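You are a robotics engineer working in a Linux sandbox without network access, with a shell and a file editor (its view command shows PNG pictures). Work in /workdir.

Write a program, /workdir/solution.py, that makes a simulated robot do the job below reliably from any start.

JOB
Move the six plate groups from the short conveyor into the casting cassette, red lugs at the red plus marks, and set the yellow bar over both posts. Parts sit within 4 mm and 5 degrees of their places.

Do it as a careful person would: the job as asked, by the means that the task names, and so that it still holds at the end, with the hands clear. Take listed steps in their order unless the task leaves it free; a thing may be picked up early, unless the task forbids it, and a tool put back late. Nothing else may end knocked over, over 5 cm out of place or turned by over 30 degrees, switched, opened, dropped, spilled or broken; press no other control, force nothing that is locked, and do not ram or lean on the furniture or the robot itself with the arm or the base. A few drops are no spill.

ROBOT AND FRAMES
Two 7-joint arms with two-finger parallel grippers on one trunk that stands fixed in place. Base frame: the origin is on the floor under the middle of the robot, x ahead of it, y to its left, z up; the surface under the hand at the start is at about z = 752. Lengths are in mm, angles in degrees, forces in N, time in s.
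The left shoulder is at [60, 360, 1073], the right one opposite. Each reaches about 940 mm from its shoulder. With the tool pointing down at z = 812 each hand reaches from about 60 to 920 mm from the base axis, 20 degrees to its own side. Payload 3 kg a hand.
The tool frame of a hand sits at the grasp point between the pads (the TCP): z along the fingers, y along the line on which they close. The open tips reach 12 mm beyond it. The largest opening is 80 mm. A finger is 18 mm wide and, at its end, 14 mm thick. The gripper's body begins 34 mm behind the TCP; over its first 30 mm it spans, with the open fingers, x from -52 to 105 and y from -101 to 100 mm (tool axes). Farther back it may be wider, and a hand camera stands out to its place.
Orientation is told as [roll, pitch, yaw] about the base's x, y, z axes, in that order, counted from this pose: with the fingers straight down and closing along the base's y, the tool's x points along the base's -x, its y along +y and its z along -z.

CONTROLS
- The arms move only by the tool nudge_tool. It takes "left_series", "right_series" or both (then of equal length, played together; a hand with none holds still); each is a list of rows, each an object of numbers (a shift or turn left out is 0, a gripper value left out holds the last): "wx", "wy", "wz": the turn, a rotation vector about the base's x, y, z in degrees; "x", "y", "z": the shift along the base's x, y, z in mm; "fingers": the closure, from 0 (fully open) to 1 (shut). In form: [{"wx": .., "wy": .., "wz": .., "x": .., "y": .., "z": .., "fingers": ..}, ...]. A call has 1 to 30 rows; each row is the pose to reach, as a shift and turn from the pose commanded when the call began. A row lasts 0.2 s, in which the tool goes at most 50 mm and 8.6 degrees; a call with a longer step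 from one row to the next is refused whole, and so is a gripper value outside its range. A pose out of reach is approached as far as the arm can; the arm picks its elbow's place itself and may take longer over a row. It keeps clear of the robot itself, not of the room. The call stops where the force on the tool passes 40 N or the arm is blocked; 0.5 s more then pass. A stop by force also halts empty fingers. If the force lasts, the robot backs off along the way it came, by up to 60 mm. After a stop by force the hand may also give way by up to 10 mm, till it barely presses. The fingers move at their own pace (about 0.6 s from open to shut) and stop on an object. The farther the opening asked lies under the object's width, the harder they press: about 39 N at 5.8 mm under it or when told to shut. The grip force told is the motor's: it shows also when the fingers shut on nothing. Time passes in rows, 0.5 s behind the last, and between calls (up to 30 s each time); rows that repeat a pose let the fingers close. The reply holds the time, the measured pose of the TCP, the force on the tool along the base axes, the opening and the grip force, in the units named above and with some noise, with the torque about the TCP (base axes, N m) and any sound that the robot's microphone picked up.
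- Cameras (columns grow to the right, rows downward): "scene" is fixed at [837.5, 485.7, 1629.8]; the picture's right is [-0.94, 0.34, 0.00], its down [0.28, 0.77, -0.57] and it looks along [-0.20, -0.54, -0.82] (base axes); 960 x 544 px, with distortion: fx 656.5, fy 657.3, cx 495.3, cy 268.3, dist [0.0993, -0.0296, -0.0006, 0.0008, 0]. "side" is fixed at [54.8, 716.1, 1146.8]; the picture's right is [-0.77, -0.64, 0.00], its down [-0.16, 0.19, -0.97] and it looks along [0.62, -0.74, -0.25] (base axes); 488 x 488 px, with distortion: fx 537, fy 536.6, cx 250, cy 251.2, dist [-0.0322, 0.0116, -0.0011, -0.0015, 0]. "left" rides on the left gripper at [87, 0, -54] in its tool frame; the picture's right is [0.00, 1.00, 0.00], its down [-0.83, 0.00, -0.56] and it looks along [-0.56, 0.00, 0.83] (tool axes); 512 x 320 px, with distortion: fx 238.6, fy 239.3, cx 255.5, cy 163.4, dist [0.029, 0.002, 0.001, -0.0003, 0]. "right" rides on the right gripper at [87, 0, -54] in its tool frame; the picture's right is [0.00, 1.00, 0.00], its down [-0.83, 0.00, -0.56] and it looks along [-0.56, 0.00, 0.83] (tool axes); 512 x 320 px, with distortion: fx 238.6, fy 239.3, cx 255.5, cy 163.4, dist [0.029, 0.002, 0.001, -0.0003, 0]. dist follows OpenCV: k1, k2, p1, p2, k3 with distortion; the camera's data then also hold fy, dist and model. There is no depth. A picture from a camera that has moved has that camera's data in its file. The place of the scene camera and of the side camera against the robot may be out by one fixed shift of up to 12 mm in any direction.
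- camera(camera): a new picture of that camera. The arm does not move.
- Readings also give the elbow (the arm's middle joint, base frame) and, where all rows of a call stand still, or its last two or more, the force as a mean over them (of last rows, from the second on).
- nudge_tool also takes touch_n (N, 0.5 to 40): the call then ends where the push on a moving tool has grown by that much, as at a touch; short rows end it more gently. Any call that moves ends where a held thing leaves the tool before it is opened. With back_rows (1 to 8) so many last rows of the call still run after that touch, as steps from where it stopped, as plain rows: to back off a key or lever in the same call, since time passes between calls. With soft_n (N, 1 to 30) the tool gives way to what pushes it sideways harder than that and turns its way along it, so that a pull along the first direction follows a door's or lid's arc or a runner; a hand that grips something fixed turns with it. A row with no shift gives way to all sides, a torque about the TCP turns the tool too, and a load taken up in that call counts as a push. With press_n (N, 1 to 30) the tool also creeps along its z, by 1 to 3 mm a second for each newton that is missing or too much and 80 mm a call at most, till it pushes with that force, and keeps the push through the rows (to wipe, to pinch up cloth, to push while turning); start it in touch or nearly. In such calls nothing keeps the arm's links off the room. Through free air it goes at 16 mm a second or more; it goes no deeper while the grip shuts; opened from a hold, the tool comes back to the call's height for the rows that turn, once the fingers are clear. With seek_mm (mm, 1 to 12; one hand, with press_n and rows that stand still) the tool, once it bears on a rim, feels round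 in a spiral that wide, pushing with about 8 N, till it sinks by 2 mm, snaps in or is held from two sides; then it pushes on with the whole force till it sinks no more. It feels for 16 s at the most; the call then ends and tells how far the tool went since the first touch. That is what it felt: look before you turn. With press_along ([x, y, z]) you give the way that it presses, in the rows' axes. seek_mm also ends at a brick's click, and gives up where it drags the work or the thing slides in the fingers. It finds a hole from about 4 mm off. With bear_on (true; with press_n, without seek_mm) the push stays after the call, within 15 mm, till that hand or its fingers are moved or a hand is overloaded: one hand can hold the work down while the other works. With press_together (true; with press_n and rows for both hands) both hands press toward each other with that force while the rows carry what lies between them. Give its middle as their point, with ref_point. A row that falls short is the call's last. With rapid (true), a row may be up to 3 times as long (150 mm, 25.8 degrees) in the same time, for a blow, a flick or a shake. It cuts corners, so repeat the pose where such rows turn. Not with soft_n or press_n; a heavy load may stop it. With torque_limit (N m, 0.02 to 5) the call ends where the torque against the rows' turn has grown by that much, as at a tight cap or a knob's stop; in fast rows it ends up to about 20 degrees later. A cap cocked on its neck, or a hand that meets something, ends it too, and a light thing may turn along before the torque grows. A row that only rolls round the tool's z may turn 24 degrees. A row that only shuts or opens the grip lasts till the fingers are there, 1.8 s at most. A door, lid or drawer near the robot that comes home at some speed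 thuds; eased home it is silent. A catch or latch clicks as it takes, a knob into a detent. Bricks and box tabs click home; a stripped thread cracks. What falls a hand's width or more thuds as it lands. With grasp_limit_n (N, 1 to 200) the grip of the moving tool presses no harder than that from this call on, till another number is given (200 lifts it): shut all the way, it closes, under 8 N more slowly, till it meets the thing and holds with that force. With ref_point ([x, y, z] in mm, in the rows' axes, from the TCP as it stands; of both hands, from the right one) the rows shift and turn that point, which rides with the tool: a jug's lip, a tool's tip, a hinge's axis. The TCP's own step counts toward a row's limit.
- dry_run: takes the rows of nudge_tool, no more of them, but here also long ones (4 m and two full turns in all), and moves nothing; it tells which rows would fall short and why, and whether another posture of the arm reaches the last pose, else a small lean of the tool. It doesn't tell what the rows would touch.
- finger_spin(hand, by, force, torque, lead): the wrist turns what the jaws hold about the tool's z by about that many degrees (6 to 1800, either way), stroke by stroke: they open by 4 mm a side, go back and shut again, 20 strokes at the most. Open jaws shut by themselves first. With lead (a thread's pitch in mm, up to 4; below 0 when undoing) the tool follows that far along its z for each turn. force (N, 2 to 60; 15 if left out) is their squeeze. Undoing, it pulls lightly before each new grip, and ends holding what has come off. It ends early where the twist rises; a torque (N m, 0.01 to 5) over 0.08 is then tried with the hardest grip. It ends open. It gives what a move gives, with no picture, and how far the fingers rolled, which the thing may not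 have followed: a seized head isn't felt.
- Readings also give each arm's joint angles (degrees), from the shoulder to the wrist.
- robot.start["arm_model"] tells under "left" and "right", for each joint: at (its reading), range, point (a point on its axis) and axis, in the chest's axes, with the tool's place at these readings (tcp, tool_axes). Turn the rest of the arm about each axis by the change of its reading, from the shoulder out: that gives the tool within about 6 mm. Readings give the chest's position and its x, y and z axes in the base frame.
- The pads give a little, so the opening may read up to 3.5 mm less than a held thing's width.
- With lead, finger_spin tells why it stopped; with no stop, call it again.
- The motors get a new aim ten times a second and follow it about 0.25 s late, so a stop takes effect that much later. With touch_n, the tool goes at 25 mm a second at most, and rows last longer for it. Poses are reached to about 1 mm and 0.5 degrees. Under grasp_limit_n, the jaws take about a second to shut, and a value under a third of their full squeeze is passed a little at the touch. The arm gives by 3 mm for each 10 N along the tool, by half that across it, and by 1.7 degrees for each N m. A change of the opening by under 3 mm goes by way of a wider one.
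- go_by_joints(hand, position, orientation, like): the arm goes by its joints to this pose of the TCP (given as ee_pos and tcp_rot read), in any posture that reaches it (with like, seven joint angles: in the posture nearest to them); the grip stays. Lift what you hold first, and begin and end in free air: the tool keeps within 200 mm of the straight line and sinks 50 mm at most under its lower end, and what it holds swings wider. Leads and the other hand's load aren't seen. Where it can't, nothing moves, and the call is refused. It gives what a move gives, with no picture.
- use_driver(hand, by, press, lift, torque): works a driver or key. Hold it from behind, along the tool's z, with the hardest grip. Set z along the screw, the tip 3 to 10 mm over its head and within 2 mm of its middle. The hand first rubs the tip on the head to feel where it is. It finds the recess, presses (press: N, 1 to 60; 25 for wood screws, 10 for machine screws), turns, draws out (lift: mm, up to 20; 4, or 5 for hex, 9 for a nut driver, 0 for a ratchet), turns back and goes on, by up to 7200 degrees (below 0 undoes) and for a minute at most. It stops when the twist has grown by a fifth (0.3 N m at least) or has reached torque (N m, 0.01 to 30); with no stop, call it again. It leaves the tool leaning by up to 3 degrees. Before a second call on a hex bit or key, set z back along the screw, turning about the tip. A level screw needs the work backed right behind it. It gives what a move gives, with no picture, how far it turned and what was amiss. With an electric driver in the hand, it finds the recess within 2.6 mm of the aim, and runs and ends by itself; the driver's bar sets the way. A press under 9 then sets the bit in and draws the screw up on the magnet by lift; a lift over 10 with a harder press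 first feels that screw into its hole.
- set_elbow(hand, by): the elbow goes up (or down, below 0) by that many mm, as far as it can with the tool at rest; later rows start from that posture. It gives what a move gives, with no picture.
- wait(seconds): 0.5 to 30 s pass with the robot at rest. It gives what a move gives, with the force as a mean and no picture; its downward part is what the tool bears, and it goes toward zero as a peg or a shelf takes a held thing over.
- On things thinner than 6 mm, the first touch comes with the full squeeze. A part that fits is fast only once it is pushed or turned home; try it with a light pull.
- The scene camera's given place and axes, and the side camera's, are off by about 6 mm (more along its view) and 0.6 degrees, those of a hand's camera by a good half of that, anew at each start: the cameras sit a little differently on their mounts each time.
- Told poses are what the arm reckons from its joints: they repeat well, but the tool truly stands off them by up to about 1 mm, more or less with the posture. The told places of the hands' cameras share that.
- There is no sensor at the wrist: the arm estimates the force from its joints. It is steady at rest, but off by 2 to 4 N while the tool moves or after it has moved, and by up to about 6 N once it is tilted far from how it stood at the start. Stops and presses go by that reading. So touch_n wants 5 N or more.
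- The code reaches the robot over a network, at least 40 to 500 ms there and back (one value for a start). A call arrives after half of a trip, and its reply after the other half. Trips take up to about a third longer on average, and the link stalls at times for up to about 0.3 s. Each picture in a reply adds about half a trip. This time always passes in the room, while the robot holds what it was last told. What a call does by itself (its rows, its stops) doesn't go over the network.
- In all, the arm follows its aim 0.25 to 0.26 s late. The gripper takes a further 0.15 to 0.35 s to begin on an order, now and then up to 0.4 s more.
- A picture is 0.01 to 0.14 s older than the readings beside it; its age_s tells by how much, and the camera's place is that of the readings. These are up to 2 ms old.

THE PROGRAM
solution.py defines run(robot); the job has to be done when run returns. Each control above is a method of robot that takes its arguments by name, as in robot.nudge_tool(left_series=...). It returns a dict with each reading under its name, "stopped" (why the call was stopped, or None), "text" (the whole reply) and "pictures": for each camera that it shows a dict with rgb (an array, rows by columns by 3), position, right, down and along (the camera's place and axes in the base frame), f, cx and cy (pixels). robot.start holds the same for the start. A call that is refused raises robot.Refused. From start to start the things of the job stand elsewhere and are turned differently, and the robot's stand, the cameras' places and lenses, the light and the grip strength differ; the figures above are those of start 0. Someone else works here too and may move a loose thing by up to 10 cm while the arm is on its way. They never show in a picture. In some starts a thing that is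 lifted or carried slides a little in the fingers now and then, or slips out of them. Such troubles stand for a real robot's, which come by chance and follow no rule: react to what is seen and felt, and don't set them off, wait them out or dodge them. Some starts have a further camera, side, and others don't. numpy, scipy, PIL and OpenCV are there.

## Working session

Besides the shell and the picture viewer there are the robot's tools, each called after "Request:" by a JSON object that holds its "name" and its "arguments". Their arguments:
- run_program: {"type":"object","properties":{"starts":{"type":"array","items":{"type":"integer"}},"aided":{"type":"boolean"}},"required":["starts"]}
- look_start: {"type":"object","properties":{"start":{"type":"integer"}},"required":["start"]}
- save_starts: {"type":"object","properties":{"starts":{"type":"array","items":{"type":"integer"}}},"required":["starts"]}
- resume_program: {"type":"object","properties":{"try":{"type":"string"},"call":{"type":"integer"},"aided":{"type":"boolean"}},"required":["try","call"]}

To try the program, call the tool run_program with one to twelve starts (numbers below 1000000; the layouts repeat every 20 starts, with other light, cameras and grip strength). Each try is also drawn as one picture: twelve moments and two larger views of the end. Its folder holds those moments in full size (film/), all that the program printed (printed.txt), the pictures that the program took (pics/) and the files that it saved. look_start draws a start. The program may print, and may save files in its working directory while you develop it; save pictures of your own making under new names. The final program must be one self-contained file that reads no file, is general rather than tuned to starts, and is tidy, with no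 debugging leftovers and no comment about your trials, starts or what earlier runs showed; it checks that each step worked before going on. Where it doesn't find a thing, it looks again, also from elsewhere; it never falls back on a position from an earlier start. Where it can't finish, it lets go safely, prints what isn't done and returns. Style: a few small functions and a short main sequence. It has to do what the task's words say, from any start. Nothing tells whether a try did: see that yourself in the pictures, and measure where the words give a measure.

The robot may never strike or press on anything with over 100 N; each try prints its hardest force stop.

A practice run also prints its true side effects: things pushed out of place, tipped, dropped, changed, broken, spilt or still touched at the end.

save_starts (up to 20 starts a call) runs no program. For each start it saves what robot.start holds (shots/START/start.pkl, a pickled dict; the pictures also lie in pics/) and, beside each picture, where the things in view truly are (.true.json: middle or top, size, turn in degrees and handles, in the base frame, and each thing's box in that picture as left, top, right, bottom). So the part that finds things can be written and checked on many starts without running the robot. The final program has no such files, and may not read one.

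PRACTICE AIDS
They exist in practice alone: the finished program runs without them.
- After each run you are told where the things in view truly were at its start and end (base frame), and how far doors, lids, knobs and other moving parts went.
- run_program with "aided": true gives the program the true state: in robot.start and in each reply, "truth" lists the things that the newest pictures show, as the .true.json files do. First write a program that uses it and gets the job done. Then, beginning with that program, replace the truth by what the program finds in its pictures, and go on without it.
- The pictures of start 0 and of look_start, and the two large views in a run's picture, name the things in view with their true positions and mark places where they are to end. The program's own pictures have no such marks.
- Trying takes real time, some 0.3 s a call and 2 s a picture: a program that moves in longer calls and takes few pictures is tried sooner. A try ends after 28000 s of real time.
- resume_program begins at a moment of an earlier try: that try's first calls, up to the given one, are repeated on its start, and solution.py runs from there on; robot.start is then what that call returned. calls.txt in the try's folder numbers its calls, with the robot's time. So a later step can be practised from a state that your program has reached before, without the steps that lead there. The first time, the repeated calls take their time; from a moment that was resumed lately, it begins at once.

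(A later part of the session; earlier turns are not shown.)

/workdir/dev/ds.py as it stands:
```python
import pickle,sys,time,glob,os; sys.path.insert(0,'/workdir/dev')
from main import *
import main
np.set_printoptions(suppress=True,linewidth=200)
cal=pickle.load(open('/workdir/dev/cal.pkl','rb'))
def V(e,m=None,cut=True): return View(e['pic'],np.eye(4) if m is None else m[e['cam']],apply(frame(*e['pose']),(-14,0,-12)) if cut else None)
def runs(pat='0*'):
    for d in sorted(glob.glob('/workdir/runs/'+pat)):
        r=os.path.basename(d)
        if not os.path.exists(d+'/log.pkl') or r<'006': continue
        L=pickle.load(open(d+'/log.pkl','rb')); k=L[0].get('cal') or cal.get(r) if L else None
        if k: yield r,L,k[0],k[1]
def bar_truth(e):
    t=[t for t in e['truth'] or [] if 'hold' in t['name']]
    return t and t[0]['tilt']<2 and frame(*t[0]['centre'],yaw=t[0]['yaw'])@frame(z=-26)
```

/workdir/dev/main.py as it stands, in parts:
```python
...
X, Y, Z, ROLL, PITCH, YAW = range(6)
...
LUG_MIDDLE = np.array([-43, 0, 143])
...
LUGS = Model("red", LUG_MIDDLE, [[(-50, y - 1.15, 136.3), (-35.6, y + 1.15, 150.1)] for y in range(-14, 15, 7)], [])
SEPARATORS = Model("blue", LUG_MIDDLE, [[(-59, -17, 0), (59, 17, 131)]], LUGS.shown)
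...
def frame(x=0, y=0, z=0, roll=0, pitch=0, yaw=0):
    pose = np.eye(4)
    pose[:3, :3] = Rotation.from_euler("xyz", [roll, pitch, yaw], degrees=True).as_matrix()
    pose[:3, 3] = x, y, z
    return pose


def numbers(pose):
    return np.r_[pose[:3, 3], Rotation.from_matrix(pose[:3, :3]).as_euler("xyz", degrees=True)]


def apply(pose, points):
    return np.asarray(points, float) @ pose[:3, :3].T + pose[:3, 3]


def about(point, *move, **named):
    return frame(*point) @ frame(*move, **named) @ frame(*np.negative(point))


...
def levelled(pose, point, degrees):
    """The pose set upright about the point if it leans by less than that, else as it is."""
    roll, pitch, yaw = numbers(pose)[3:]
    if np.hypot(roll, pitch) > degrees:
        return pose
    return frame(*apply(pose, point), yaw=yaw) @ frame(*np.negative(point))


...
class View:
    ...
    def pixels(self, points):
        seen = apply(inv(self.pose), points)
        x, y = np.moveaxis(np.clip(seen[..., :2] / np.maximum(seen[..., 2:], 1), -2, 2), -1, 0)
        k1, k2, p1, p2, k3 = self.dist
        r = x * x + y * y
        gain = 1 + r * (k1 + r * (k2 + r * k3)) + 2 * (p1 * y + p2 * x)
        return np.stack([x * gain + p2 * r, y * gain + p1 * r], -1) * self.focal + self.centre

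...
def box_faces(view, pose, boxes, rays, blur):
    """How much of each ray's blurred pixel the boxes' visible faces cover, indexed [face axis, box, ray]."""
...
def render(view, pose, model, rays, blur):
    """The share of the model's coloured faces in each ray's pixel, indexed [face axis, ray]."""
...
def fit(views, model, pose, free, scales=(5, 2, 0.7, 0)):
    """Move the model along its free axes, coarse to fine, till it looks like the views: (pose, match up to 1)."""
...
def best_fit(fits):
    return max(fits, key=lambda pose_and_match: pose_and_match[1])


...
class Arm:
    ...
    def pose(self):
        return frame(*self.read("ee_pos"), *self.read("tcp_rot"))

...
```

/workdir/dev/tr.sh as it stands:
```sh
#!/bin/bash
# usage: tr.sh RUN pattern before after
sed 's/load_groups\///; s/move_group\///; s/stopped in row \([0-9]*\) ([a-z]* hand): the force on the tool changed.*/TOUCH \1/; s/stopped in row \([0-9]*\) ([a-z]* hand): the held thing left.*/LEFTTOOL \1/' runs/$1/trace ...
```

```bash
cd /workdir; dev/tr.sh 011_start11 '.' | grep -vE '^   fit|^   group' | awk '$1+0>380 || /truth|route/' | sed -n '18,130p' | cut -c1-170; cat runs/011_start11/printed.txt
```

```text
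      truth ('red-', (425.0, -139.0, 827.0), 180.0, 0)
   route [[191, -249, 117, 0], [85, -249, 117, 0], [65, -200, 57, 20], [0, -185, 57, 20], [0, -185, 57, 150], [0, -200, 57, 180]]
      truth ('red-', (510.0, -350.0, 943.0), 0.0, 0)
      truth ('red-', (438.0, -288.0, 885.0), 20.0, 0)
      truth ('red-', (423.0, -285.0, 877.0), 116.0, 0)
      truth ('red-', (423.0, -284.0, 878.0), 116.0, 0)
   route [[191, 150, 117, 0], [85, 150, 117, 0], [65, 120, 57, -20], [0, 120, 57, -20], [0, 120, 57, -150], [0, 120, 57, 180]]
      truth ('red-', (510.0, 50.0, 945.0), 0.0, 0)
      truth ('red-', (429.0, 21.0, 884.0), -21.0, 0)
      truth ('red-', (427.0, 20.0, 884.0), -180.0, 0)
      truth ('red-', (426.0, 21.0, 884.0), 180.0, 0)
      truth ('red-', (426.0, 21.0, 828.0), 180.0, 0)
      truth ('red-', (426.0, 21.0, 827.0), 180.0, 0)
      truth ('red-', (615.0, 150.0, 874.0), 0.0, 0)
   route [[191, 250, 117, 0], [85, 250, 117, 0], [65, 200, 57, -20], [0, 200, 57, -20], [0, 200, 57, -20], [0, 200, 57, 0]]
      truth ('red-', (509.0, 150.0, 945.0), 0.0, 1)
      truth ('red-', (440.0, 101.0, 885.0), -20.0, 0)
      truth ('red-', (424.0, 101.0, 885.0), 0.0, 0)
      truth ('red-', (424.0, 101.0, 884.0), 0.0, 0)
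      truth ('red-', (425.0, 100.0, 828.0), 0.0, 0)
      truth ('red-', (425.0, 100.0, 827.0), 0.0, 0)
   route [[186, 53, 117, 1], [85, 53, 117, 1], [65, 40, 57, -19], [0, 40, 57, -19], [0, 40, 57, -19], [0, 40, 57, 0]]
      truth ('red-', (510.0, -48.0, 944.0), 1.0, 0)
      truth ('red-', (426.0, -59.0, 885.0), -19.0, 1)
      truth ('red-', (426.0, -59.0, 885.0), 0.0, 0)
      truth ('red-', (425.0, -59.0, 885.0), 0.0, 0)
      truth ('red-', (426.0, -60.0, 885.0), 0.0, 0)
      truth ('red-', (426.0, -60.0, 828.0), 0.0, 0)
380.6 #128 seat_group right n4 [425.3, -59.8, 874.5] [-0.1, 0.1, -0.4] F [1.2, 1.6, -0.6] gap 51.8 0.2  
      truth ('red-', (426.0, -60.0, 827.0), 0.0, 0)
382.8 #129 seat_group right n8 [424.7, -59.2, 1001.6] [-0.3, 0.1, -0.3] F [1.0, -0.6, 1.2] gap 51.8 0.1  
382.8 #130 picture 32 seat_group
384.9 #131 pick_group right n4 [424.8, -59.2, 1001.6] [-0.3, 0.1, -0.3] F [1.5, 0.0, -0.3] gap 60.1 0.1  
388.4 #132 pick_group right n15 [568.2, -249.9, 1002.1] [0.0, 0.1, -3.5] F [0.6, 2.2, -0.6] gap 60.1 0.0  
388.4 #133 picture 33 pick_group
390.7 #134 pick_group right n6 [614.2, -248.5, 957.9] [0.0, -0.2, -0.1] F [0.8, 0.7, 0.5] gap 60.1 0.0  
393.5 #135 pick_group right n11 [614.8, -249.4, 919.7] [0.0, -0.1, 0.4] F [1.8, 0.2, 0.4] gap 60.1 0.0  
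395.5 #136 pick_group right n4 [614.8, -249.5, 919.8] [0.0, -0.1, 0.4] F [0.5, 0.4, 0.2] gap 38.2 34.0  
   route [[191, -149, 117, 1], [85, -149, 117, 1], [65, -135, 57, -19], [0, -120, 57, -19], [0, -120, 57, -19], [0, -120, 57, 0]]
399.4 #137 move_group right n16 [508.9, -249.5, 991.1] [0.1, 0.2, 0.4] F [1.3, 1.1, -10.9] gap 38.2 33.7  
      truth ('red-', (509.0, -250.0, 944.0), 1.0, 0)
406.0 #138 move_group right n30 [429.4, -220.4, 931.5] [0.0, 0.1, -19.5] F [2.0, 2.3, -11.3] gap 38.2 33.6  
      truth ('red-', (430.0, -220.0, 885.0), -19.0, 0)
      truth ('red-', (415.0, -284.0, 878.0), 131.0, 0)
408.8 #139 move_group right n11 [423.9, -217.8, 930.9] [0.0, -0.1, -0.4] F [1.1, 4.6, -10.2] gap 38.2 34.0  
      truth ('red-', (424.0, -218.0, 884.0), 0.0, 0)
      truth ('red-', (410.0, -289.0, 877.0), 141.0, 0)
408.8 #140 picture 34 seat_group/group_in_hand
      truth ('red-', (410.0, -289.0, 878.0), 141.0, 0)
410.5 #141 seat_group right n4 [425.2, -221.2, 930.3] [0.0, 0.0, -0.1] F [-0.2, 2.7, -10.8] gap 38.2 34.0  
      truth ('red-', (425.0, -221.0, 884.0), 0.0, 0)
      truth ('red-', (409.0, -291.0, 878.0), 143.0, 0)
412.3 #142 seat_group right n16 [425.3, -220.2, 916.8] [-0.5, -0.1, -0.1] F [0.0, 2.6, -13.3] gap 38.2 34.0 TOUCH 6
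      truth ('red-', (425.0, -220.0, 870.0), 0.0, 0)
      truth ('red-', (409.0, -291.0, 877.0), 143.0, 0)
413.9 #143 seat_group right n5 [425.8, -219.7, 930.5] [0.2, 0.1, -0.2] F [-0.2, 0.7, -11.5] gap 38.2 33.7  
      truth ('red-', (426.0, -220.0, 884.0), 0.0, 0)
413.9 #144 picture 35 seat_group/group_in_hand
      truth ('red-', (425.0, -220.0, 884.0), 0.0, 0)
415.6 #145 seat_group right n4 [424.8, -219.5, 930.6] [0.2, 0.1, -0.2] F [0.5, 0.0, -11.5] gap 38.2 33.8  
      truth ('red-', (424.0, -219.0, 884.0), 0.0, 0)
417.5 #146 seat_group right n16 [424.7, -219.8, 916.2] [-0.5, -0.2, -0.2] F [1.2, 2.4, -9.9] gap 38.2 33.6 TOUCH 6
      truth ('red-', (425.0, -220.0, 869.0), 0.0, 0)
419.1 #147 seat_group right n5 [424.9, -220.1, 930.0] [0.9, 0.1, -0.2] F [-0.9, -0.3, -10.7] gap 38.2 33.7  
      truth ('red-', (425.0, -219.0, 883.0), 0.0, 1)
419.1 #148 picture 36 seat_group/group_in_hand
420.8 #149 seat_group right n4 [428.2, -219.5, 930.3] [-0.1, 0.2, -0.2] F [-0.1, 0.1, -12.8] gap 38.2 33.8  
      truth ('red-', (428.0, -220.0, 884.0), 0.0, 0)
422.7 #150 seat_group right n16 [427.6, -219.4, 916.7] [-0.9, -0.1, -0.4] F [-0.9, 1.9, -9.9] gap 38.2 33.6 TOUCH 6
      truth ('red-', (427.0, -220.0, 870.0), 0.0, 1)
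      truth ('red-', (410.0, -291.0, 878.0), 143.0, 0)
424.3 #151 seat_group right n5 [428.7, -219.5, 930.6] [0.7, 0.4, 0.0] F [0.9, 1.6, -11.4] gap 38.2 33.5  
      truth ('red-', (428.0, -219.0, 884.0), 0.0, 2)
      truth ('red-', (410.0, -291.0, 877.0), 143.0, 0)
424.3 #152 picture 37 seat_group/group_in_hand
426.0 #153 seat_group right n4 [421.9, -219.9, 930.0] [0.1, -0.2, -0.5] F [-0.1, 1.8, -11.5] gap 38.2 33.5  
      truth ('red-', (421.0, -220.0, 883.0), 0.0, 1)
427.5 #154 seat_group right n16 [421.2, -219.6, 922.6] [0.0, -0.3, -0.4] F [1.1, 0.6, -12.7] gap 38.2 33.6 TOUCH 5
      truth ('red-', (421.0, -220.0, 876.0), 0.0, 0)
428.9 #155 seat_group right n4 [421.1, -219.7, 930.2] [0.2, 0.2, -0.1] F [-0.8, -0.5, -10.2] gap 38.2 33.3  
428.9 #156 picture 38 seat_group/group_in_hand
      truth ('red-', (420.0, -220.0, 883.0), 0.0, 1)
430.6 #157 seat_group right n4 [425.1, -216.8, 930.4] [0.0, -0.3, 0.0] F [0.8, 0.3, -13.3] gap 38.2 33.9  
      truth ('red-', (425.0, -217.0, 883.0), 0.0, 0)
432.8 #158 seat_group right n16 [424.3, -217.1, 908.8] [-0.6, -0.3, -0.3] F [-3.3, -0.8, -8.7] gap 38.2 33.8 TOUCH 8
      truth ('red-', (424.0, -218.0, 862.0), 0.0, 1)
      truth ('red-', (411.0, -292.0, 878.0), 143.0, 0)
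434.6 #159 seat_group right n6 [425.5, -216.8, 930.0] [0.6, 0.5, -0.2] F [0.7, 1.0, -11.7] gap 38.2 33.9  
      truth ('red-', (425.0, -217.0, 883.0), 0.0, 1)
      truth ('red-', (411.0, -292.0, 877.0), 143.0, 0)
434.6 #160 picture 39 seat_group/group_in_hand
436.3 #161 seat_group right n4 [425.3, -221.8, 931.0] [-0.1, -0.2, -0.3] F [0.4, 3.2, -12.5] gap 38.2 33.8  
      truth ('red-', (425.0, -222.0, 884.0), 0.0, 0)
438.1 #162 seat_group right n16 [424.7, -221.9, 916.7] [0.0, -0.2, -0.2] F [0.1, 2.9, -12.1] gap 38.2 33.7 TOUCH 6
      truth ('red-', (425.0, -222.0, 870.0), 0.0, 0)
439.7 #163 seat_group right n5 [424.6, -222.5, 931.0] [-0.2, -0.2, -0.3] F [0.8, 1.8, -13.1] gap 38.2 33.9  
      truth ('red-', (425.0, -223.0, 884.0), 0.0, 0)
441.5 #164 seat_group right n6 [425.3, -221.4, 930.4] [0.1, 0.4, 19.5] F [0.6, 2.8, -12.6] gap 38.2 33.9  
      truth ('red-', (424.0, -222.0, 883.0), 20.0, 1)
      truth ('red-', (417.0, -306.0, 878.0), 149.0, 0)
442.7 #165  right n3 [425.2, -221.4, 930.5] [0.1, 0.4, 19.6] F [-0.6, 2.4, -12.1] gap 38.2 33.3  
444.1 #166  right n30 [425.3, -221.2, 925.9] [0.1, 0.4, 19.6] F [-1.7, 1.8, -11.6] gap 38.2 34.5 TOUCH 4
      truth ('red-', (425.0, -222.0, 879.0), 20.0, 1)
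      truth ('red-', (417.0, -306.0, 877.0), 149.0, 0)
445.7 #167  right n4 [425.8, -222.0, 925.7] [0.0, 0.4, 19.5] F [0.2, 2.1, -0.4] gap 54.0 0.0  
      truth ('red-', (425.0, -221.0, 877.0), 19.0, 0)
448.1 #168  right n9 [425.4, -222.2, 1052.0] [0.1, 0.4, 19.6] F [0.4, 2.4, 0.1] gap 54.0 0.0  
451.3 #169 load_groups right n13 [493.7, -310.1, 1172.3] [0.2, 7.8, 0.1] F [-0.1, 1.2, 0.0] gap 54.0 0.0  
451.3 #170 picture 40 load_groups
454.4 #171 load_groups right n12 [424.6, -299.5, 1281.6] [-0.1, 9.7, -0.3] F [1.1, 1.0, 0.0] gap 54.0 0.0  
454.4 #172 picture 41 load_groups
458.2 #173 load_groups right n15 [399.8, -519.8, 1179.9] [-0.1, 0.4, -0.2] F [1.8, 0.6, 1.5] gap 54.0 0.1  
462.6 #174 load_groups left n19 [495.1, 110.0, 1172.1] [0.0, 7.8, -0.1] F [0.1, -0.4, -1.8] gap 51.8 0.1  
Looking again: a group slid or met something over the cassette
Looking again: a group does not go into its pocket
Looking again: the right hand fell short of its aim
Looking again: a group slid or met something over the cassette
Looking again: a group slid or met something over the cassette
Looking again: a group does not go into its pocket
Looking again: a group does not go into its pocket
Looking again: the right hand fell short of its aim
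Looking again: a group slid or met something over the cassette
Looking again: a group does not go into its pocket
Not done: not all groups sit in the cassette, and the bar is not set.
cpu 353 pictures 106
```

```bash
cd /workdir; dev/tr.sh 011_start11 '.' | grep -vE '^   fit|picture' | awk '/^462.6 #174/{f=1} f' | grep -v 'load_groups [lr]' | sed -n '1,64p' | cut -c1-160
```

```text
   group find_groups/measure_group 0.99 centre [426.2, -58.7, 829.2] [0.0, 0.0, -0.5]
   group find_groups/measure_group 0.98 centre [417.2, -227.9, 873.8] [-4.0, 7.5, 18.6]
   group find_groups/measure_group 0.99 centre [426.2, -58.7, 829.2] [0.0, 0.0, -0.5]
   group find_groups/measure_group 0.84 centre [411.7, -310.6, 881.9] [8.7, -0.3, 146.1]
   group find_groups/measure_group 0.98 centre [424.3, 24.4, 831.5] [-4.1, -1.5, -178.2]
   group find_groups/measure_group 0.98 centre [424.7, -138.2, 829.1] [0.0, 0.0, -179.9]
   group find_groups/measure_group 0.98 centre [424.3, 24.4, 831.5] [-4.1, -1.5, -178.2]
   group find_groups/measure_group 0.98 centre [424.7, -138.2, 829.1] [0.0, 0.0, -179.9]
500.0 #178 pick_group left n19 [400.1, 519.8, 1180.8] [-0.1, 0.4, 0.0] F [-0.5, -1.3, 1.0] gap 51.8 0.1  
501.6 #179 pick_group right n4 [399.5, -519.7, 1179.9] [-0.1, 0.4, -0.3] F [2.7, 0.7, -0.4] gap 60.1 0.1  
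505.6 #180 pick_group right n17 [382.1, -235.2, 1004.9] [-0.1, 0.1, 18.8] F [-0.4, 2.3, 0.3] gap 60.1 0.0  
   group pick_group/measure_group 0.92 centre [437.9, -215.1, 889.6] [0.3, -13.4, 19.7]
508.9 #182 pick_group right n11 [369.2, -240.1, 1002.2] [0.4, -13.5, 19.5] F [1.6, 2.3, 1.5] gap 60.1 0.0  
   group pick_group/measure_group 0.93 centre [458.0, -209.0, 918.7] [0.0, -38.5, 19.1]
512.0 #184 pick_group right n13 [360.8, -242.8, 1003.1] [0.2, -25.7, 19.2] F [0.5, -1.5, -1.6] gap 60.1 0.0  {'right hand out of reach, appro': 'row 7 (row 7: j
513.2 #185  right n3 [360.7, -242.8, 1003.0] [0.4, -25.6, 19.2] F [0.7, 0.7, -1.8] gap 60.1 0.0  
514.8 #186  right n5 [361.0, -242.6, 1052.3] [0.4, -25.6, 19.2] F [0.1, 0.6, 0.8] gap 60.1 0.2  
   group find_groups/measure_group 0.98 centre [426.2, -59.4, 829.4] [0.0, 0.0, -0.5]
   group find_groups/measure_group 0.98 centre [424.7, 88.8, 830.4] [-9.0, 0.1, -0.9]
   group find_groups/measure_group 0.95 centre [421.2, -237.0, 875.1] [-10.6, 6.3, 16.9]
   group find_groups/measure_group 0.88 centre [414.4, -300.0, 881.5] [-7.2, -2.8, 155.6]
   group find_groups/measure_group 0.88 centre [399.7, -297.6, 894.6] [-9.0, -16.1, 160.8]
   group find_groups/measure_group 0.98 centre [424.8, -138.0, 829.1] [0.0, 0.0, 179.2]
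   group find_groups/measure_group 0.97 centre [423.7, 28.7, 831.2] [-8.0, -2.2, -178.0]
   group find_groups/measure_group 0.98 centre [424.8, -138.0, 829.1] [0.0, 0.0, 179.2]
   group find_groups/measure_group 0.98 centre [424.8, -138.0, 829.1] [0.0, 0.0, 179.2]
568.1 #196 pick_group left n20 [400.2, 519.7, 1180.0] [0.0, 0.0, 0.1] F [-0.4, -2.5, -0.6] gap 51.8 0.0  
569.5 #197 pick_group right n4 [399.8, -520.2, 1180.0] [-0.1, 0.2, 0.0] F [-1.8, 0.8, 0.8] gap 60.1 0.0  
573.5 #198 pick_group right n17 [381.7, -236.0, 1004.4] [0.1, -0.1, 16.5] F [0.6, 0.7, 1.8] gap 60.1 0.1  
   group pick_group/measure_group 0.89 centre [437.4, -214.6, 889.2] [0.6, -13.0, 20.1]
577.2 #200 pick_group right n12 [370.1, -240.1, 1002.4] [0.5, -12.8, 20.3] F [-0.1, 1.6, 0.8] gap 60.1 0.0  
   group pick_group/measure_group 0.95 centre [439.0, -215.8, 887.1] [0.1, -12.2, 19.0]
579.6 #202 pick_group right n6 [421.7, -222.4, 970.6] [0.1, -12.6, 19.2] F [-1.6, 0.6, 1.1] gap 60.1 0.0  
582.4 #203 pick_group right n11 [429.6, -218.9, 932.6] [-0.2, -12.2, 18.8] F [-1.0, 2.8, 0.1] gap 60.1 0.0  
584.2 #204 pick_group right n4 [429.7, -219.2, 932.6] [-0.1, -12.2, 18.9] F [-1.1, 1.6, 1.1] gap 38.2 34.3  
   route [[5, -120, 57, 19], [5, -120, 57, 19], [5, -120, 57, -1], [0, -120, 57, -1], [0, -120, 57, -1], [0, -120, 57, 0]]
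587.1 #205 move_group right n11 [430.0, -220.1, 937.8] [0.1, -0.4, 18.9] F [-4.3, -0.8, 5.8] gap 37.8 33.7  
      truth ('red-', (419.0, -224.0, 883.0), 19.0, 6)
588.3 #206 move_group right n16 [429.8, -219.4, 937.6] [0.4, -0.3, 15.8] F [-0.4, -0.1, -11.7] gap 37.8 33.6 TOUCH 3
      truth ('red-', (419.0, -222.0, 883.0), 16.0, 5)
589.5 #207  right n3 [430.0, -219.2, 937.4] [0.4, -0.3, 15.8] F [0.1, 0.4, -9.1] gap 37.8 33.7  
      truth ('red-', (420.0, -222.0, 883.0), 16.0, 5)
590.7 #208  right n30 [430.0, -219.5, 937.1] [0.5, -0.3, 15.8] F [0.8, 3.2, -11.0] gap 37.8 33.1 TOUCH 3
592.5 #209  right n4 [430.0, -219.5, 937.2] [0.4, -0.3, 15.8] F [-0.3, 2.6, 1.0] gap 54.0 0.0  
      truth ('red-', (416.0, -222.0, 877.0), 15.0, 0)
594.7 #210  right n8 [429.5, -218.8, 1051.7] [0.5, -0.3, 15.8] F [2.1, 2.4, 1.1] gap 54.0 0.1  
   group find_groups/measure_group 0.97 centre [411.4, -230.9, 875.2] [-6.6, 4.9, 13.7]
   group find_groups/measure_group 0.99 centre [421.7, -56.6, 826.6] [1.8, 3.6, -0.2]
   group find_groups/measure_group 0.93 centre [424.7, 91.7, 829.8] [-7.3, 0.4, 0.0]
   group find_groups/measure_group 0.94 centre [419.7, -298.7, 878.9] [-7.5, 0.3, 151.8]
   group find_groups/measure_group 0.98 centre [424.9, -138.1, 828.9] [0.0, 0.0, 179.8]
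   group find_groups/measure_group 0.97 centre [424.1, 27.9, 830.9] [-6.5, -1.7, -178.9]
   group find_groups/measure_group 0.98 centre [424.9, -138.1, 828.9] [0.0, 0.0, 179.8]
647.5 #220 pick_group left n20 [399.6, 519.6, 1180.0] [0.0, 0.1, 0.1] F [0.0, -2.5, -0.8] gap 51.8 0.1  
649.1 #221 pick_group right n4 [400.3, -520.1, 1180.3] [0.3, 0.2, 0.1] F [-1.0, 1.5, 1.3] gap 59.8 0.0  
653.1 #222 pick_group right n17 [371.0, -232.6, 1005.0] [0.0, -0.3, 13.4] F [1.0, 1.7, -0.2] gap 59.8 0.0  
   group pick_group/measure_group 0.88 centre [428.9, -216.3, 888.6] [1.0, -12.9, 14.9]
656.5 #224 pick_group right n11 [360.2, -237.1, 1001.5] [1.1, -12.8, 14.9] F [0.5, 2.1, 1.0] gap 59.8 0.1  
   group pick_group/measure_group 0.92 centre [429.8, -218.7, 886.0] [-0.4, -11.4, 14.0]
658.9 #226 pick_group right n6 [413.2, -221.7, 969.2] [-0.6, -11.1, 14.4] F [0.4, 0.9, 0.6] gap 59.8 0.1  
661.7 #227 pick_group right n11 [421.0, -220.6, 932.3] [-0.5, -11.7, 14.0] F [0.0, 0.1, 1.0] gap 59.8 0.0  
663.5 #228 pick_group right n4 [420.9, -220.6, 932.3] [-0.3, -11.7, 13.8] F [-1.9, 0.3, -0.5] gap 38.2 33.9  
      truth ('red-', (416.0, -222.0, 877.0), 14.0, 0)
   route [[-3, -121, 57, 14], [-3, -121, 57, 14], [-3, -121, 57, -6], [0, -120, 57, -6], [0, -120, 57, -6], [0, -120, 57, 0]]
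```

```bash
cd /workdir; cat runs/011_start2/printed.txt; dev/tr.sh 011_start2 'stopped|LEFTTOOL' 5 7 | grep -v '^   fit' | cut -c1-220 | head -60
```

```text
Looking again: the left hand was stopped: stopped in row 9 (left hand): the held thing left the tool; the commanded pose is now the measured one
Looking again: the right hand was stopped: stopped in row 10 (right hand): the held thing left the tool; the commanded pose is now the measured one
Done: six groups sit in the cassette and the bar lies over both posts.
cpu 85 pictures 54
   group pick_group/measure_group 0.97 centre [619.6, 1.2, 872.8] [0.0, 0.0, -0.6]
278.2 #98 pick_group left n6 [619.0, 1.4, 958.4] [0.0, 0.0, -0.3] F [1.1, 0.2, -1.2] gap 60.0 0.0  
281.0 #99 pick_group left n11 [620.0, 1.4, 919.1] [0.0, -0.1, -0.8] F [1.0, -1.0, 0.2] gap 60.0 0.1  
283.1 #100 pick_group left n4 [620.0, 1.4, 919.2] [0.0, -0.1, -0.8] F [0.8, -0.7, 0.0] gap 38.0 27.1  
   route [[195, 52, 117, -1], [85, 52, 117, -1], [65, 40, 57, 19], [0, 40, 57, 19], [0, 40, 57, 19], [0, 40, 57, 0]]
285.4 #101 move_group left n16 [620.2, 0.5, 991.7] [0.2, 0.1, -0.7] F [0.3, -0.8, -1.7] gap 0.0 16.6 LEFTTOOL 9
      truth ('red-', (619.0, -2.0, 873.0), 1.0, 0)
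286.6 #102  left n3 [620.2, 0.5, 991.5] [0.2, 0.1, -0.7] F [0.3, -0.7, -1.6] gap 0.0 16.5  
288.4 #103  left n6 [619.5, 0.9, 1052.0] [0.2, 0.1, -0.7] F [1.0, -0.3, -1.5] gap 0.0 17.2  
292.1 #104 load_groups left n15 [461.1, 149.3, 1172.2] [0.0, 8.1, -0.4] F [1.4, -0.4, -2.0] gap 0.0 17.2  
292.1 #105 picture 26 load_groups
295.2 #106 load_groups left n12 [390.2, 140.2, 1282.3] [-0.1, 9.8, -0.3] F [0.6, 0.3, -1.0] gap 0.0 17.0  
295.2 #107 picture 27 load_groups
--
      truth ('red-', (424.0, 150.0, 885.0), 0.0, 0)
439.5 #153 picture 37 seat_group/group_in_hand
441.3 #154 seat_group left n4 [426.8, 150.6, 935.6] [0.2, 0.1, -0.2] F [0.4, -0.1, -11.7] gap 38.0 27.1  
      truth ('red-', (425.0, 151.0, 884.0), 0.0, 0)
444.8 #155 seat_group left n16 [426.6, 150.5, 880.0] [-0.2, 0.0, -0.3] F [1.6, -1.2, -12.4] gap 38.0 27.1 stopped in row 15 (left hand): the force on the tool passed its limit at 40 N (the r
      truth ('red-', (425.0, 150.0, 828.0), 0.0, 0)
446.4 #156 seat_group left n4 [426.5, 150.4, 880.1] [-0.1, 0.1, -0.2] F [1.8, -0.6, -1.0] gap 51.9 0.1  
      truth ('red-', (425.0, 149.0, 827.0), 0.0, 0)
448.6 #157 seat_group left n8 [426.0, 150.2, 1002.3] [-0.1, 0.1, -0.2] F [1.0, -0.9, -0.7] gap 51.9 0.1  
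448.6 #158 picture 38 seat_group
452.3 #159 load_groups left n14 [495.9, 159.6, 1171.4] [0.2, 7.8, -0.4] F [-0.3, -0.4, -1.6] gap 51.9 0.0  
--
480.4 #171 set_bar/grip_bar right n9 [255.3, -78.6, 814.6] [0.0, 0.0, 89.6] F [0.1, 0.6, -1.8] gap 44.1 0.1  
483.0 #172 set_bar/grip_bar right n10 [254.9, -78.1, 784.5] [0.0, 0.0, 89.6] F [2.0, 1.9, 0.2] gap 44.1 0.1  
484.8 #173 set_bar/grip_bar right n4 [255.0, -78.1, 784.6] [-0.1, 0.0, 89.8] F [1.5, 1.9, 0.9] gap 18.0 27.0  
      truth ('hold', (255.0, -78.0, 766.0), -90.0, 0)
487.3 #174 set_bar right n24 [254.9, -78.4, 885.1] [0.0, 0.0, 89.6] F [1.0, 1.2, -0.3] gap 0.0 19.5 LEFTTOOL 10
      truth ('hold', (254.0, -78.0, 766.0), -91.0, 0)
488.5 #175  right n3 [255.1, -78.3, 885.1] [0.0, 0.0, 89.6] F [0.7, 1.5, -0.4] gap 0.0 19.8  
491.1 #176  right n10 [254.6, -78.6, 1052.4] [0.0, 0.0, 89.6] F [1.5, 1.2, -0.5] gap 0.0 20.3  
496.1 #177 set_bar right n22 [439.5, -210.0, 1172.4] [-0.1, 8.0, -0.1] F [3.0, 1.5, -0.7] gap 0.0 19.8  
496.1 #178 picture 44 set_bar
499.3 #179 set_bar right n12 [369.2, -199.7, 1281.2] [0.0, 9.9, -0.1] F [1.1, 0.4, 0.0] gap 0.0 20.0  
499.3 #180 picture 45 set_bar
```

```bash
cd /workdir/dev; cat > t17.py <<'E'
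from ds import *
L=pickle.load(open('/workdir/runs/011_start11/log.pkl','rb'))
c,m,ends=L[0]['cal']
idx=[i for i,e in enumerate(L) if e['tag']=='pick_group' and i>40]; print(idx)
ims=[]
def box(im,v,pose,b,col):
    lo,hi=np.array(b,float); P=[np.where(k,hi,lo) for k in product((0,1),repeat=3)]
    px=v.pixels(apply(pose,P))*2+.5
    for i in range(8):
        for j in range(i):
            if bin(i^j).count('1')==1: cv2.line(im,tuple(px[i].astype(int)),tuple(px[j].astype(int)),col,1)
for i in idx[:2]:
    e=L[i]; v=V(e,m); im=cv2.resize(e['pic']['rgb'][...,::-1],None,fx=2,fy=2,interpolation=cv2.INTER_CUBIC)
    T=frame(425,-221,877.5,yaw=19)@frame(z=-75.5)
    box(im,v,T,SEPARATORS.shown[0],(0,255,0))
    b=np.zeros((320,512)); b[:len(v.chroma['blue'])]=v.chroma['blue']
    b=cv2.resize(np.uint8((b*3+100).clip(0,255)),None,fx=2,fy=2); b=cv2.cvtColor(b,cv2.COLOR_GRAY2BGR)
    ims.append(np.hstack([im[:,200:824],b[:,200:824]]))
cv2.imwrite('/workdir/dbg/m.png',np.vstack(ims))
E
python t17.py
```

```text
[]Traceback (most recent call last):
  File "/workdir/dev/t17.py", line 19, in <module>
    cv2.imwrite('/workdir/dbg/m.png',np.vstack(ims))
                                     ~~~~~~~~~^^^^^
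    return _nx.concatenate(arrs, 0, dtype=dtype, casting=casting)
           ~~~~~~~~~~~~~~~^^^^^^^^^^^^^^^^^^^^^^^^^^^^^^^^^^^^^^^
ValueError: need at least one array to concatenate
```

View /workdir/dbg/m.png

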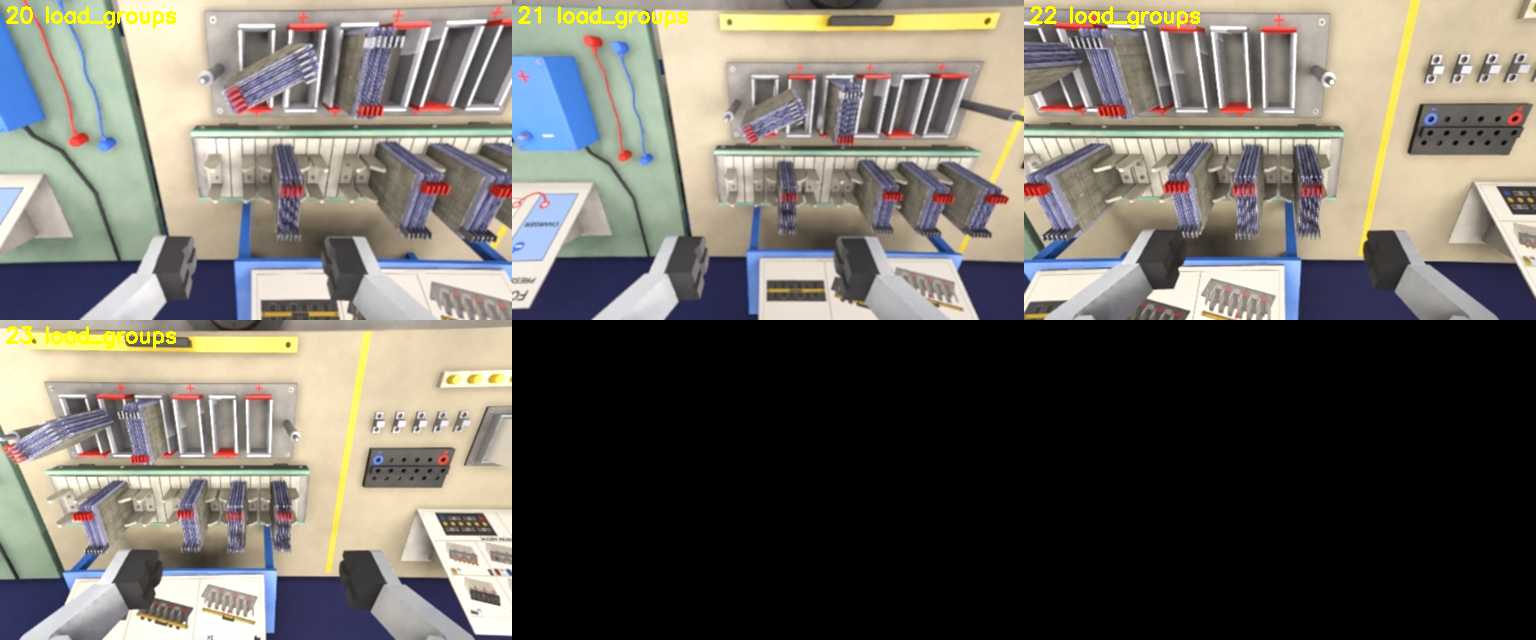

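```bash
cd /workdir/dev; sed -i "s/e\['tag'\]=='pick_group'/e['tag'].endswith('pick_group')/" t17.py; python t17.py
```

```text
[44, 45, 50, 51, 56, 57, 62, 63, 74, 75, 86, 87, 92, 93, 98, 99]
```

View /workdir/dbg/m.png

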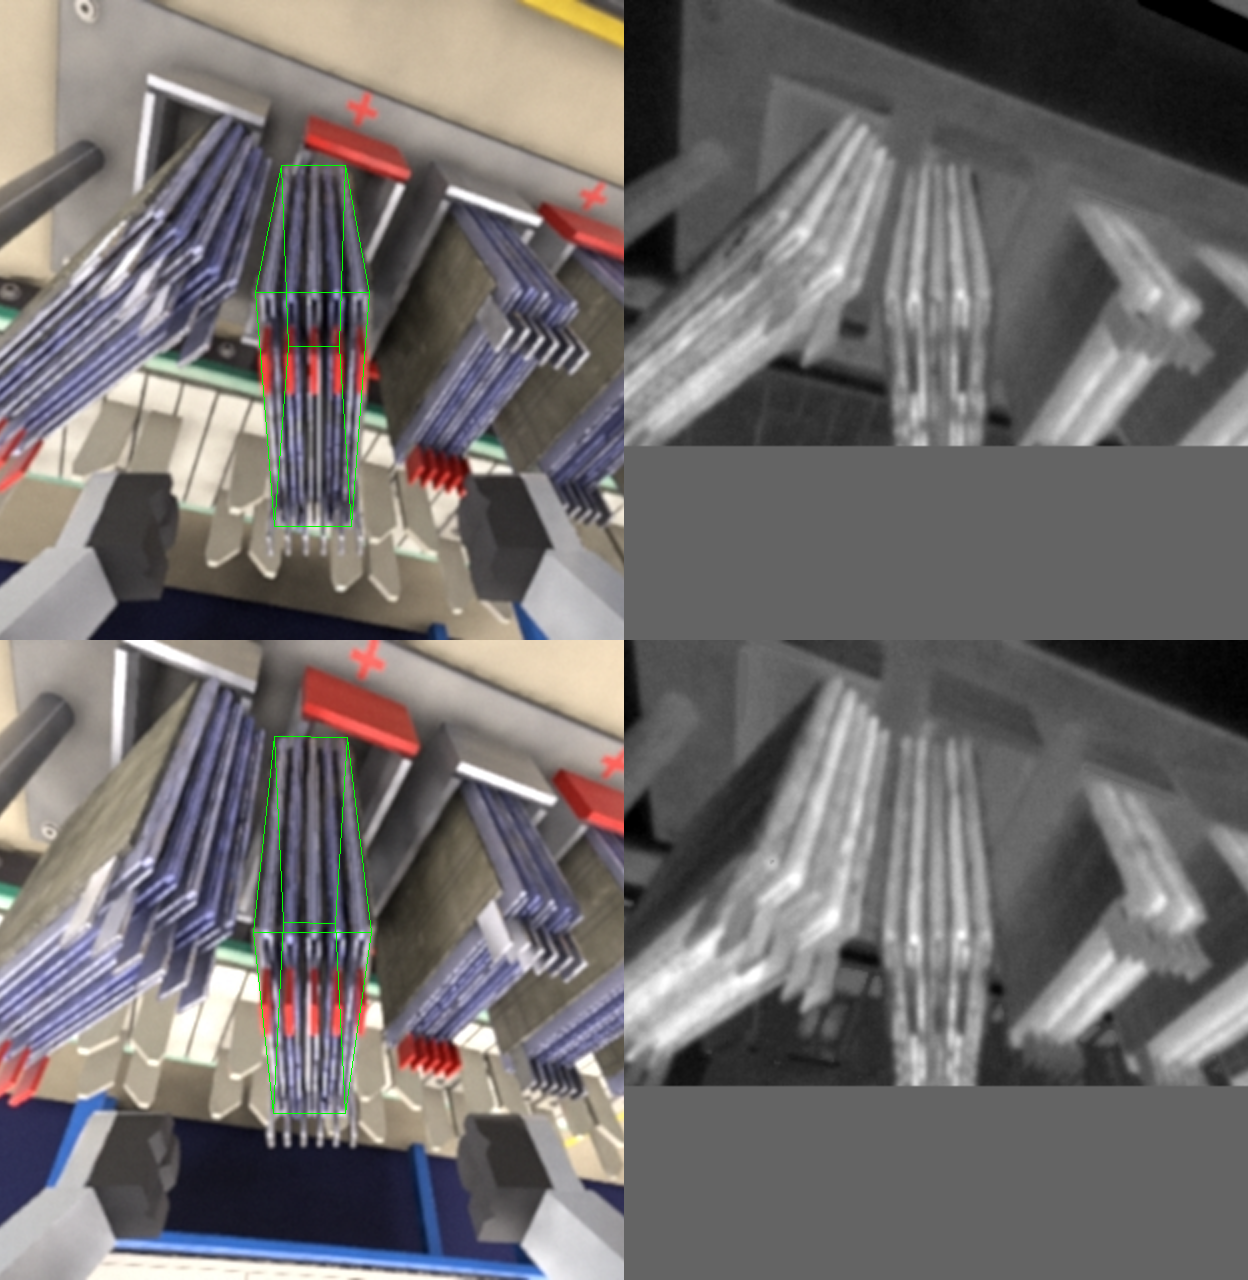

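```bash
cd /workdir/dev; cat > t18.py <<'E'
from ds import *
# list strays in all logs
for r,L,c,m in runs():
    seen={}
    for i,e in enumerate(L):
        for t in e['truth'] or []:
            if 'plate group' not in t['name']: continue
            p=apply(inv(c),t['centre'])
            belt=abs(p[0]-190)<15 and abs(p[2]-122)<3 and t['tilt']<3
            seat=abs(p[0])<5 and abs(p[2]-75)<3
            if not belt and not seat and not any(k in e['tag'] for k in('hand','held','seat')):
                seen.setdefault((tuple(p.round().astype(int).tolist()),t['yaw'],t['tilt']),[]).append(f"{i}{e['tag'][-6:]}")
    for k,v in seen.items(): print(r,k,v[:8])
E
python t18.py | cut -c1-200
```

```text
006_start0 ((21, -200, 92), -179.0, 55) ['16placed', '17pre', '18open', '19shut', '21placed', '22pre', '23open', '24shut']
006_start0 ((-15, 200, 89), 1.0, 59) ['41placed', '42bar', '43lean', '44lean', '45lean', '46lean', '47lean', '48bar']
008_start11 ((-11, 197, 95), 0.0, 29) ['27adover', '28adover']
008_start4 ((9, -199, 98), 0.0, 9) ['17lost', '18stover', '19stover']
008_start9 ((10, 120, 95), -179.0, 29) ['32adover', '33adover']
010_start9 ((-276, -225, -733), 85.0, 90) ['21groups', '22groups', '23groups', '24groups', '25_group', '28_group', '31_group', '34_group']
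011_start11 ((-1, -185, 125), 116.0, 0) ['20groups', '21groups', '22groups', '23groups', '24_group', '27_group', '30_group', '33_group']
011_start11 ((1, -121, 125), 19.0, 0) ['40groups', '41groups', '42groups', '43groups', '44_group', '45_group', '46groups', '47groups']
011_start11 ((-7, -206, 125), 149.0, 0) ['40groups', '41groups', '42groups', '43groups', '44_group', '45_group', '46groups', '47groups']
011_start11 ((-8, -122, 125), 15.0, 0) ['52groups', '53groups', '54groups', '55groups', '56_group', '57_group']
011_start11 ((-11, -121, 125), 12.0, 0) ['58groups', '59groups', '60groups', '61groups', '62_group', '63_group']
011_start11 ((2, -126, 125), 19.0, 0) ['70groups', '71groups', '72groups', '73groups', '74_group', '75_group']
011_start11 ((-4, -210, 125), 150.0, 0) ['70groups', '71groups', '72groups', '73groups', '74_group', '75_group']
011_start11 ((1, -127, 125), 20.0, 0) ['82groups', '83groups', '84groups', '85groups', '86_group', '87_group', '88groups', '89groups']
011_start11 ((-4, -210, 125), 151.0, 0) ['82groups', '83groups', '84groups', '85groups', '86_group', '87_group', '88groups', '89groups']
011_start11 ((-7, -129, 125), 16.0, 0) ['94groups', '95groups', '96groups', '97groups', '98_group', '99_group']
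```

```bash
cd /workdir/dev; cat > t19.py <<'E'
from ds import *
import main
R={r:(L,c,m) for r,L,c,m in runs()}
sets=[('008_start11',[27,28]),('008_start4',[18,19]),('008_start4',[17]),('008_start9',[32,33])]+[('011_start11',list(range(k,k+4))) for k in (20,40,46,52,58,70,82,94)]+[('011_start11',[k]) for k in (44,45,56,57,62,74,75,86,98)]
def comp(my):
  def comparison(view, pose, model, scale):
    low, high = np.min(model.shown, (0, 1)), np.max(model.shown, (0, 1))
    mg=(2*scale+4)*np.ones(3)
    if model is SEPARATORS and my is not None: mg[1]=my
    hull = [[low - mg, high + mg]]
    near = np.flatnonzero(box_faces(view, pose, hull, view.rays, 0.5).sum((0, 1)) > 0.5)
    if len(near) < 100: return None
    near = np.random.default_rng(0).permutation(near)[:1500 if scale else 6000]
    rays = view.rays[near]
    blur = scale * view.focal[0] / norm(apply(pose, (low + high) / 2) - view.pose[:3, 3])
    seen = ndimage.gaussian_filter(view.chroma[model.colour], blur).ravel()[near]
    by_faces = scale < 1 or model is SEPARATORS
    trust = 1 - 0.8 * (scale < 1) * render(view, pose, model, rays, 1.5)[Y]
    seen = (seen - seen.mean()) / (seen.std() + 1e-3) * trust
    def misfit(moved):
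        faces = render(view, moved, model, rays, np.hypot(blur, 1))
        shades = np.transpose(np.vstack([faces if by_faces else faces.sum(0), np.ones(len(rays))]) * trust)
        return seen - shades @ np.linalg.lstsq(shades, seen, rcond=1e-3)[0]
    return misfit
  return comparison
for n,(r,ix) in enumerate(sets):
    if n%4!=int(sys.argv[1]): continue
    L,c,m=R[r]
    TT={tuple(t['centre']):t for i in ix for t in L[i]['truth'] if 'plate group' in t['name']}.values()
    for t in TT:
        p=apply(inv(c),t['centre'])
        if abs(p[0])>50 or p[2]<85 or (len(ix)==1 and r=='011_start11' and p[1]<-150): continue
        out=[]
        for my,roll0,cut,sc in [(None,0,1,(5,3)),(None,1,1,(5,3)),(-2,1,1,(5,3)),(-2,1,0,(5,3)),(-2,1,0,(3,2)),(3,1,0,(3,2))]:
            views=[V(L[i],m,cut or len(ix)>1) for i in ix]; main.comparison=comp(my)
            lugs,k=best_fit(fit(views,LUGS,frame(*t['centre'],0,s*t['tilt'],t['yaw'])@frame(z=-75.5),range(6),scales=(5,2,.7,0)) for s in (1,-1)[:1+(t['tilt']>2)])
            un=levelled(lugs,LUG_MIDDLE,180) if roll0 else lugs @ about(LUG_MIDDLE, pitch=-numbers(lugs)[PITCH])
            F=[best_fit(fit(views,SEPARATORS,un@about(LUG_MIDDLE,pitch=q,yaw=h),[PITCH],scales=sc) for q in range(-50,51,25)) for h in (0,180)[:1+(len(ix)>1)]]
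            out.append(f"{numbers(F[0][0])[4]:4.0f}({F[0][1]:.2f}"+(f"/{F[1][1]:.2f})" if len(F)>1 else ')'))
        print(r[4:],ix[0],len(ix),'tilt',t['tilt'],f'lug {k:.2f}',numbers(lugs)[3:5].round().astype(int),*out)
E
for k in 0 1 2 3; do OMP_NUM_THREADS=1 python t19.py $k > /tmp/o$k.txt 2>&1 & done; wait; cat /tmp/o?.txt | sort -k3,3 -k1,1 -k2,2n
```

```text
start11 44 1 tilt 0 lug 0.92 [ 0 -2]  -13(0.65)  -13(0.67)   -0(0.65)    0(0.75)    0(0.62)    0(0.71)
start11 45 1 tilt 0 lug 0.93 [ 0 -4]  -38(0.66)  -38(0.66)   -0(0.65)    7(0.63)   -1(0.49)   -0(0.69)
start11 56 1 tilt 0 lug 0.88 [ 1 -3]  -13(0.70)  -13(0.71)   -0(0.79)    0(0.83)   -0(0.69)   -0(0.79)
start11 57 1 tilt 0 lug 0.92 [ 0 -2]  -11(0.78)  -11(0.79)   -0(0.75)   -1(0.68)   -1(0.55)   -1(0.74)
start11 62 1 tilt 0 lug 0.90 [ 1 -2]  -15(0.75)  -14(0.74)   -0(0.73)    0(0.79)   11(0.65)   -0(0.75)
start11 74 1 tilt 0 lug 0.88 [ 0 -3]  -14(0.64)  -14(0.65)   -0(0.63)    0(0.74)   -0(0.58)    0(0.71)
start11 75 1 tilt 0 lug 0.92 [ 0 -3]  -38(0.72)  -38(0.70)   -0(0.61)    8(0.50)   -1(0.43)   -1(0.67)
start11 86 1 tilt 0 lug 0.90 [ 1 -2]  -13(0.64)  -13(0.64)    0(0.69)    1(0.71)    0(0.60)    0(0.67)
start11 98 1 tilt 0 lug 0.90 [ 1 -3]  -13(0.65)  -13(0.64)   -0(0.73)    0(0.81)   -0(0.67)   -0(0.76)
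start4 17 1 tilt 9 lug 0.95 [1 5]   12(0.75)   14(0.76)   11(0.71)   11(0.71)   11(0.60)   10(0.70)
start11 27 2 tilt 29 lug 0.93 [-10 -15]  -26(0.56/0.17)  -26(0.55/0.23)  -30(0.72/0.41)  -30(0.72/0.41)  -30(0.71/0.29)  -30(0.63/0.21)
start4 18 2 tilt 9 lug 0.97 [6 2]    9(0.61/0.32)    9(0.67/0.38)   10(0.73/0.47)   10(0.73/0.47)   10(0.70/0.44)    9(0.68/0.34)
start9 32 2 tilt 29 lug 0.91 [ -3 -34]  -28(0.86/0.32)  -30(0.83/0.38)  -30(0.85/0.48)  -30(0.85/0.48)  -30(0.82/0.49)  -29(0.83/0.51)
start11 20 4 tilt 0 lug 0.79 [7 0]   10(0.71/0.47)    1(0.86/0.65)   -0(0.90/0.68)   -0(0.90/0.68)    0(0.89/0.64)    0(0.88/0.63)
start11 40 4 tilt 0 lug 0.84 [9 8]   -9(0.63/0.38)  -14(0.55/0.38)  -13(0.61/0.53)  -13(0.61/0.53)   55(0.59/0.51)  -12(0.58/0.42)
start11 40 4 tilt 0 lug 0.98 [-4  0]    6(0.61/0.33)    7(0.59/0.35)    5(0.68/0.44)    5(0.68/0.44)    3(0.60/0.39)    3(0.59/0.35)
start11 46 4 tilt 0 lug 0.88 [-7 11]   -3(0.48/0.38)   -1(0.50/0.40)  -11(0.58/0.59)  -11(0.58/0.59)  -12(0.55/0.58)  -13(0.53/0.40)
start11 46 4 tilt 0 lug 0.95 [-11  -4]    7(0.50/0.31)    4(0.62/0.40)    2(0.79/0.47)    2(0.79/0.47)    1(0.76/0.44)    1(0.73/0.41)
start11 52 4 tilt 0 lug 0.94 [-8 11]   -8(0.50/0.36)    0(0.56/0.40)   -1(0.58/0.50)   -1(0.58/0.50)   -0(0.53/0.51)    0(0.54/0.39)
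start11 52 4 tilt 0 lug 0.97 [-7  0]    5(0.66/0.35)    7(0.70/0.42)    5(0.76/0.50)    5(0.76/0.50)    6(0.74/0.47)    2(0.71/0.40)
start11 58 4 tilt 0 lug 0.90 [ 6 11]   -2(0.52/0.33)   -2(0.53/0.37)   -3(0.51/0.53)   -3(0.51/0.53)   -1(0.47/0.57)   -1(0.50/0.37)
start11 58 4 tilt 0 lug 0.98 [-5 -3]    4(0.59/0.27)    4(0.61/0.32)    3(0.67/0.36)    3(0.67/0.36)    9(0.66/0.34)    3(0.64/0.32)
start11 70 4 tilt 0 lug 0.85 [10  7]   -0(0.62/0.37)  -14(0.55/0.37)  -12(0.62/0.47)  -12(0.62/0.47)  -11(0.53/0.54)  -15(0.56/0.38)
start11 70 4 tilt 0 lug 0.97 [-4  1]    9(0.59/0.31)    6(0.64/0.36)    5(0.68/0.48)    5(0.68/0.48)    7(0.67/0.44)    7(0.67/0.38)
start11 82 4 tilt 0 lug 0.90 [-10  15]    0(0.43/0.36)  -15(0.47/0.41)  -12(0.54/0.57)  -12(0.54/0.57)  -13(0.49/0.57)  -13(0.50/0.40)
start11 82 4 tilt 0 lug 0.96 [-12  -6]    8(0.51/0.32)    4(0.64/0.41)    4(0.75/0.47)    4(0.75/0.47)   -0(0.77/0.44)    1(0.74/0.43)
start11 94 4 tilt 0 lug 0.93 [ 7 11]   -2(0.51/0.34)   -3(0.50/0.38)  -13(0.52/0.56)  -13(0.52/0.56)   50(0.48/0.56)   -2(0.49/0.38)
start11 94 4 tilt 0 lug 0.97 [-5 -3]    5(0.56/0.28)    3(0.60/0.32)    3(0.66/0.37)    3(0.66/0.37)    9(0.67/0.33)    3(0.65/0.34)
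```

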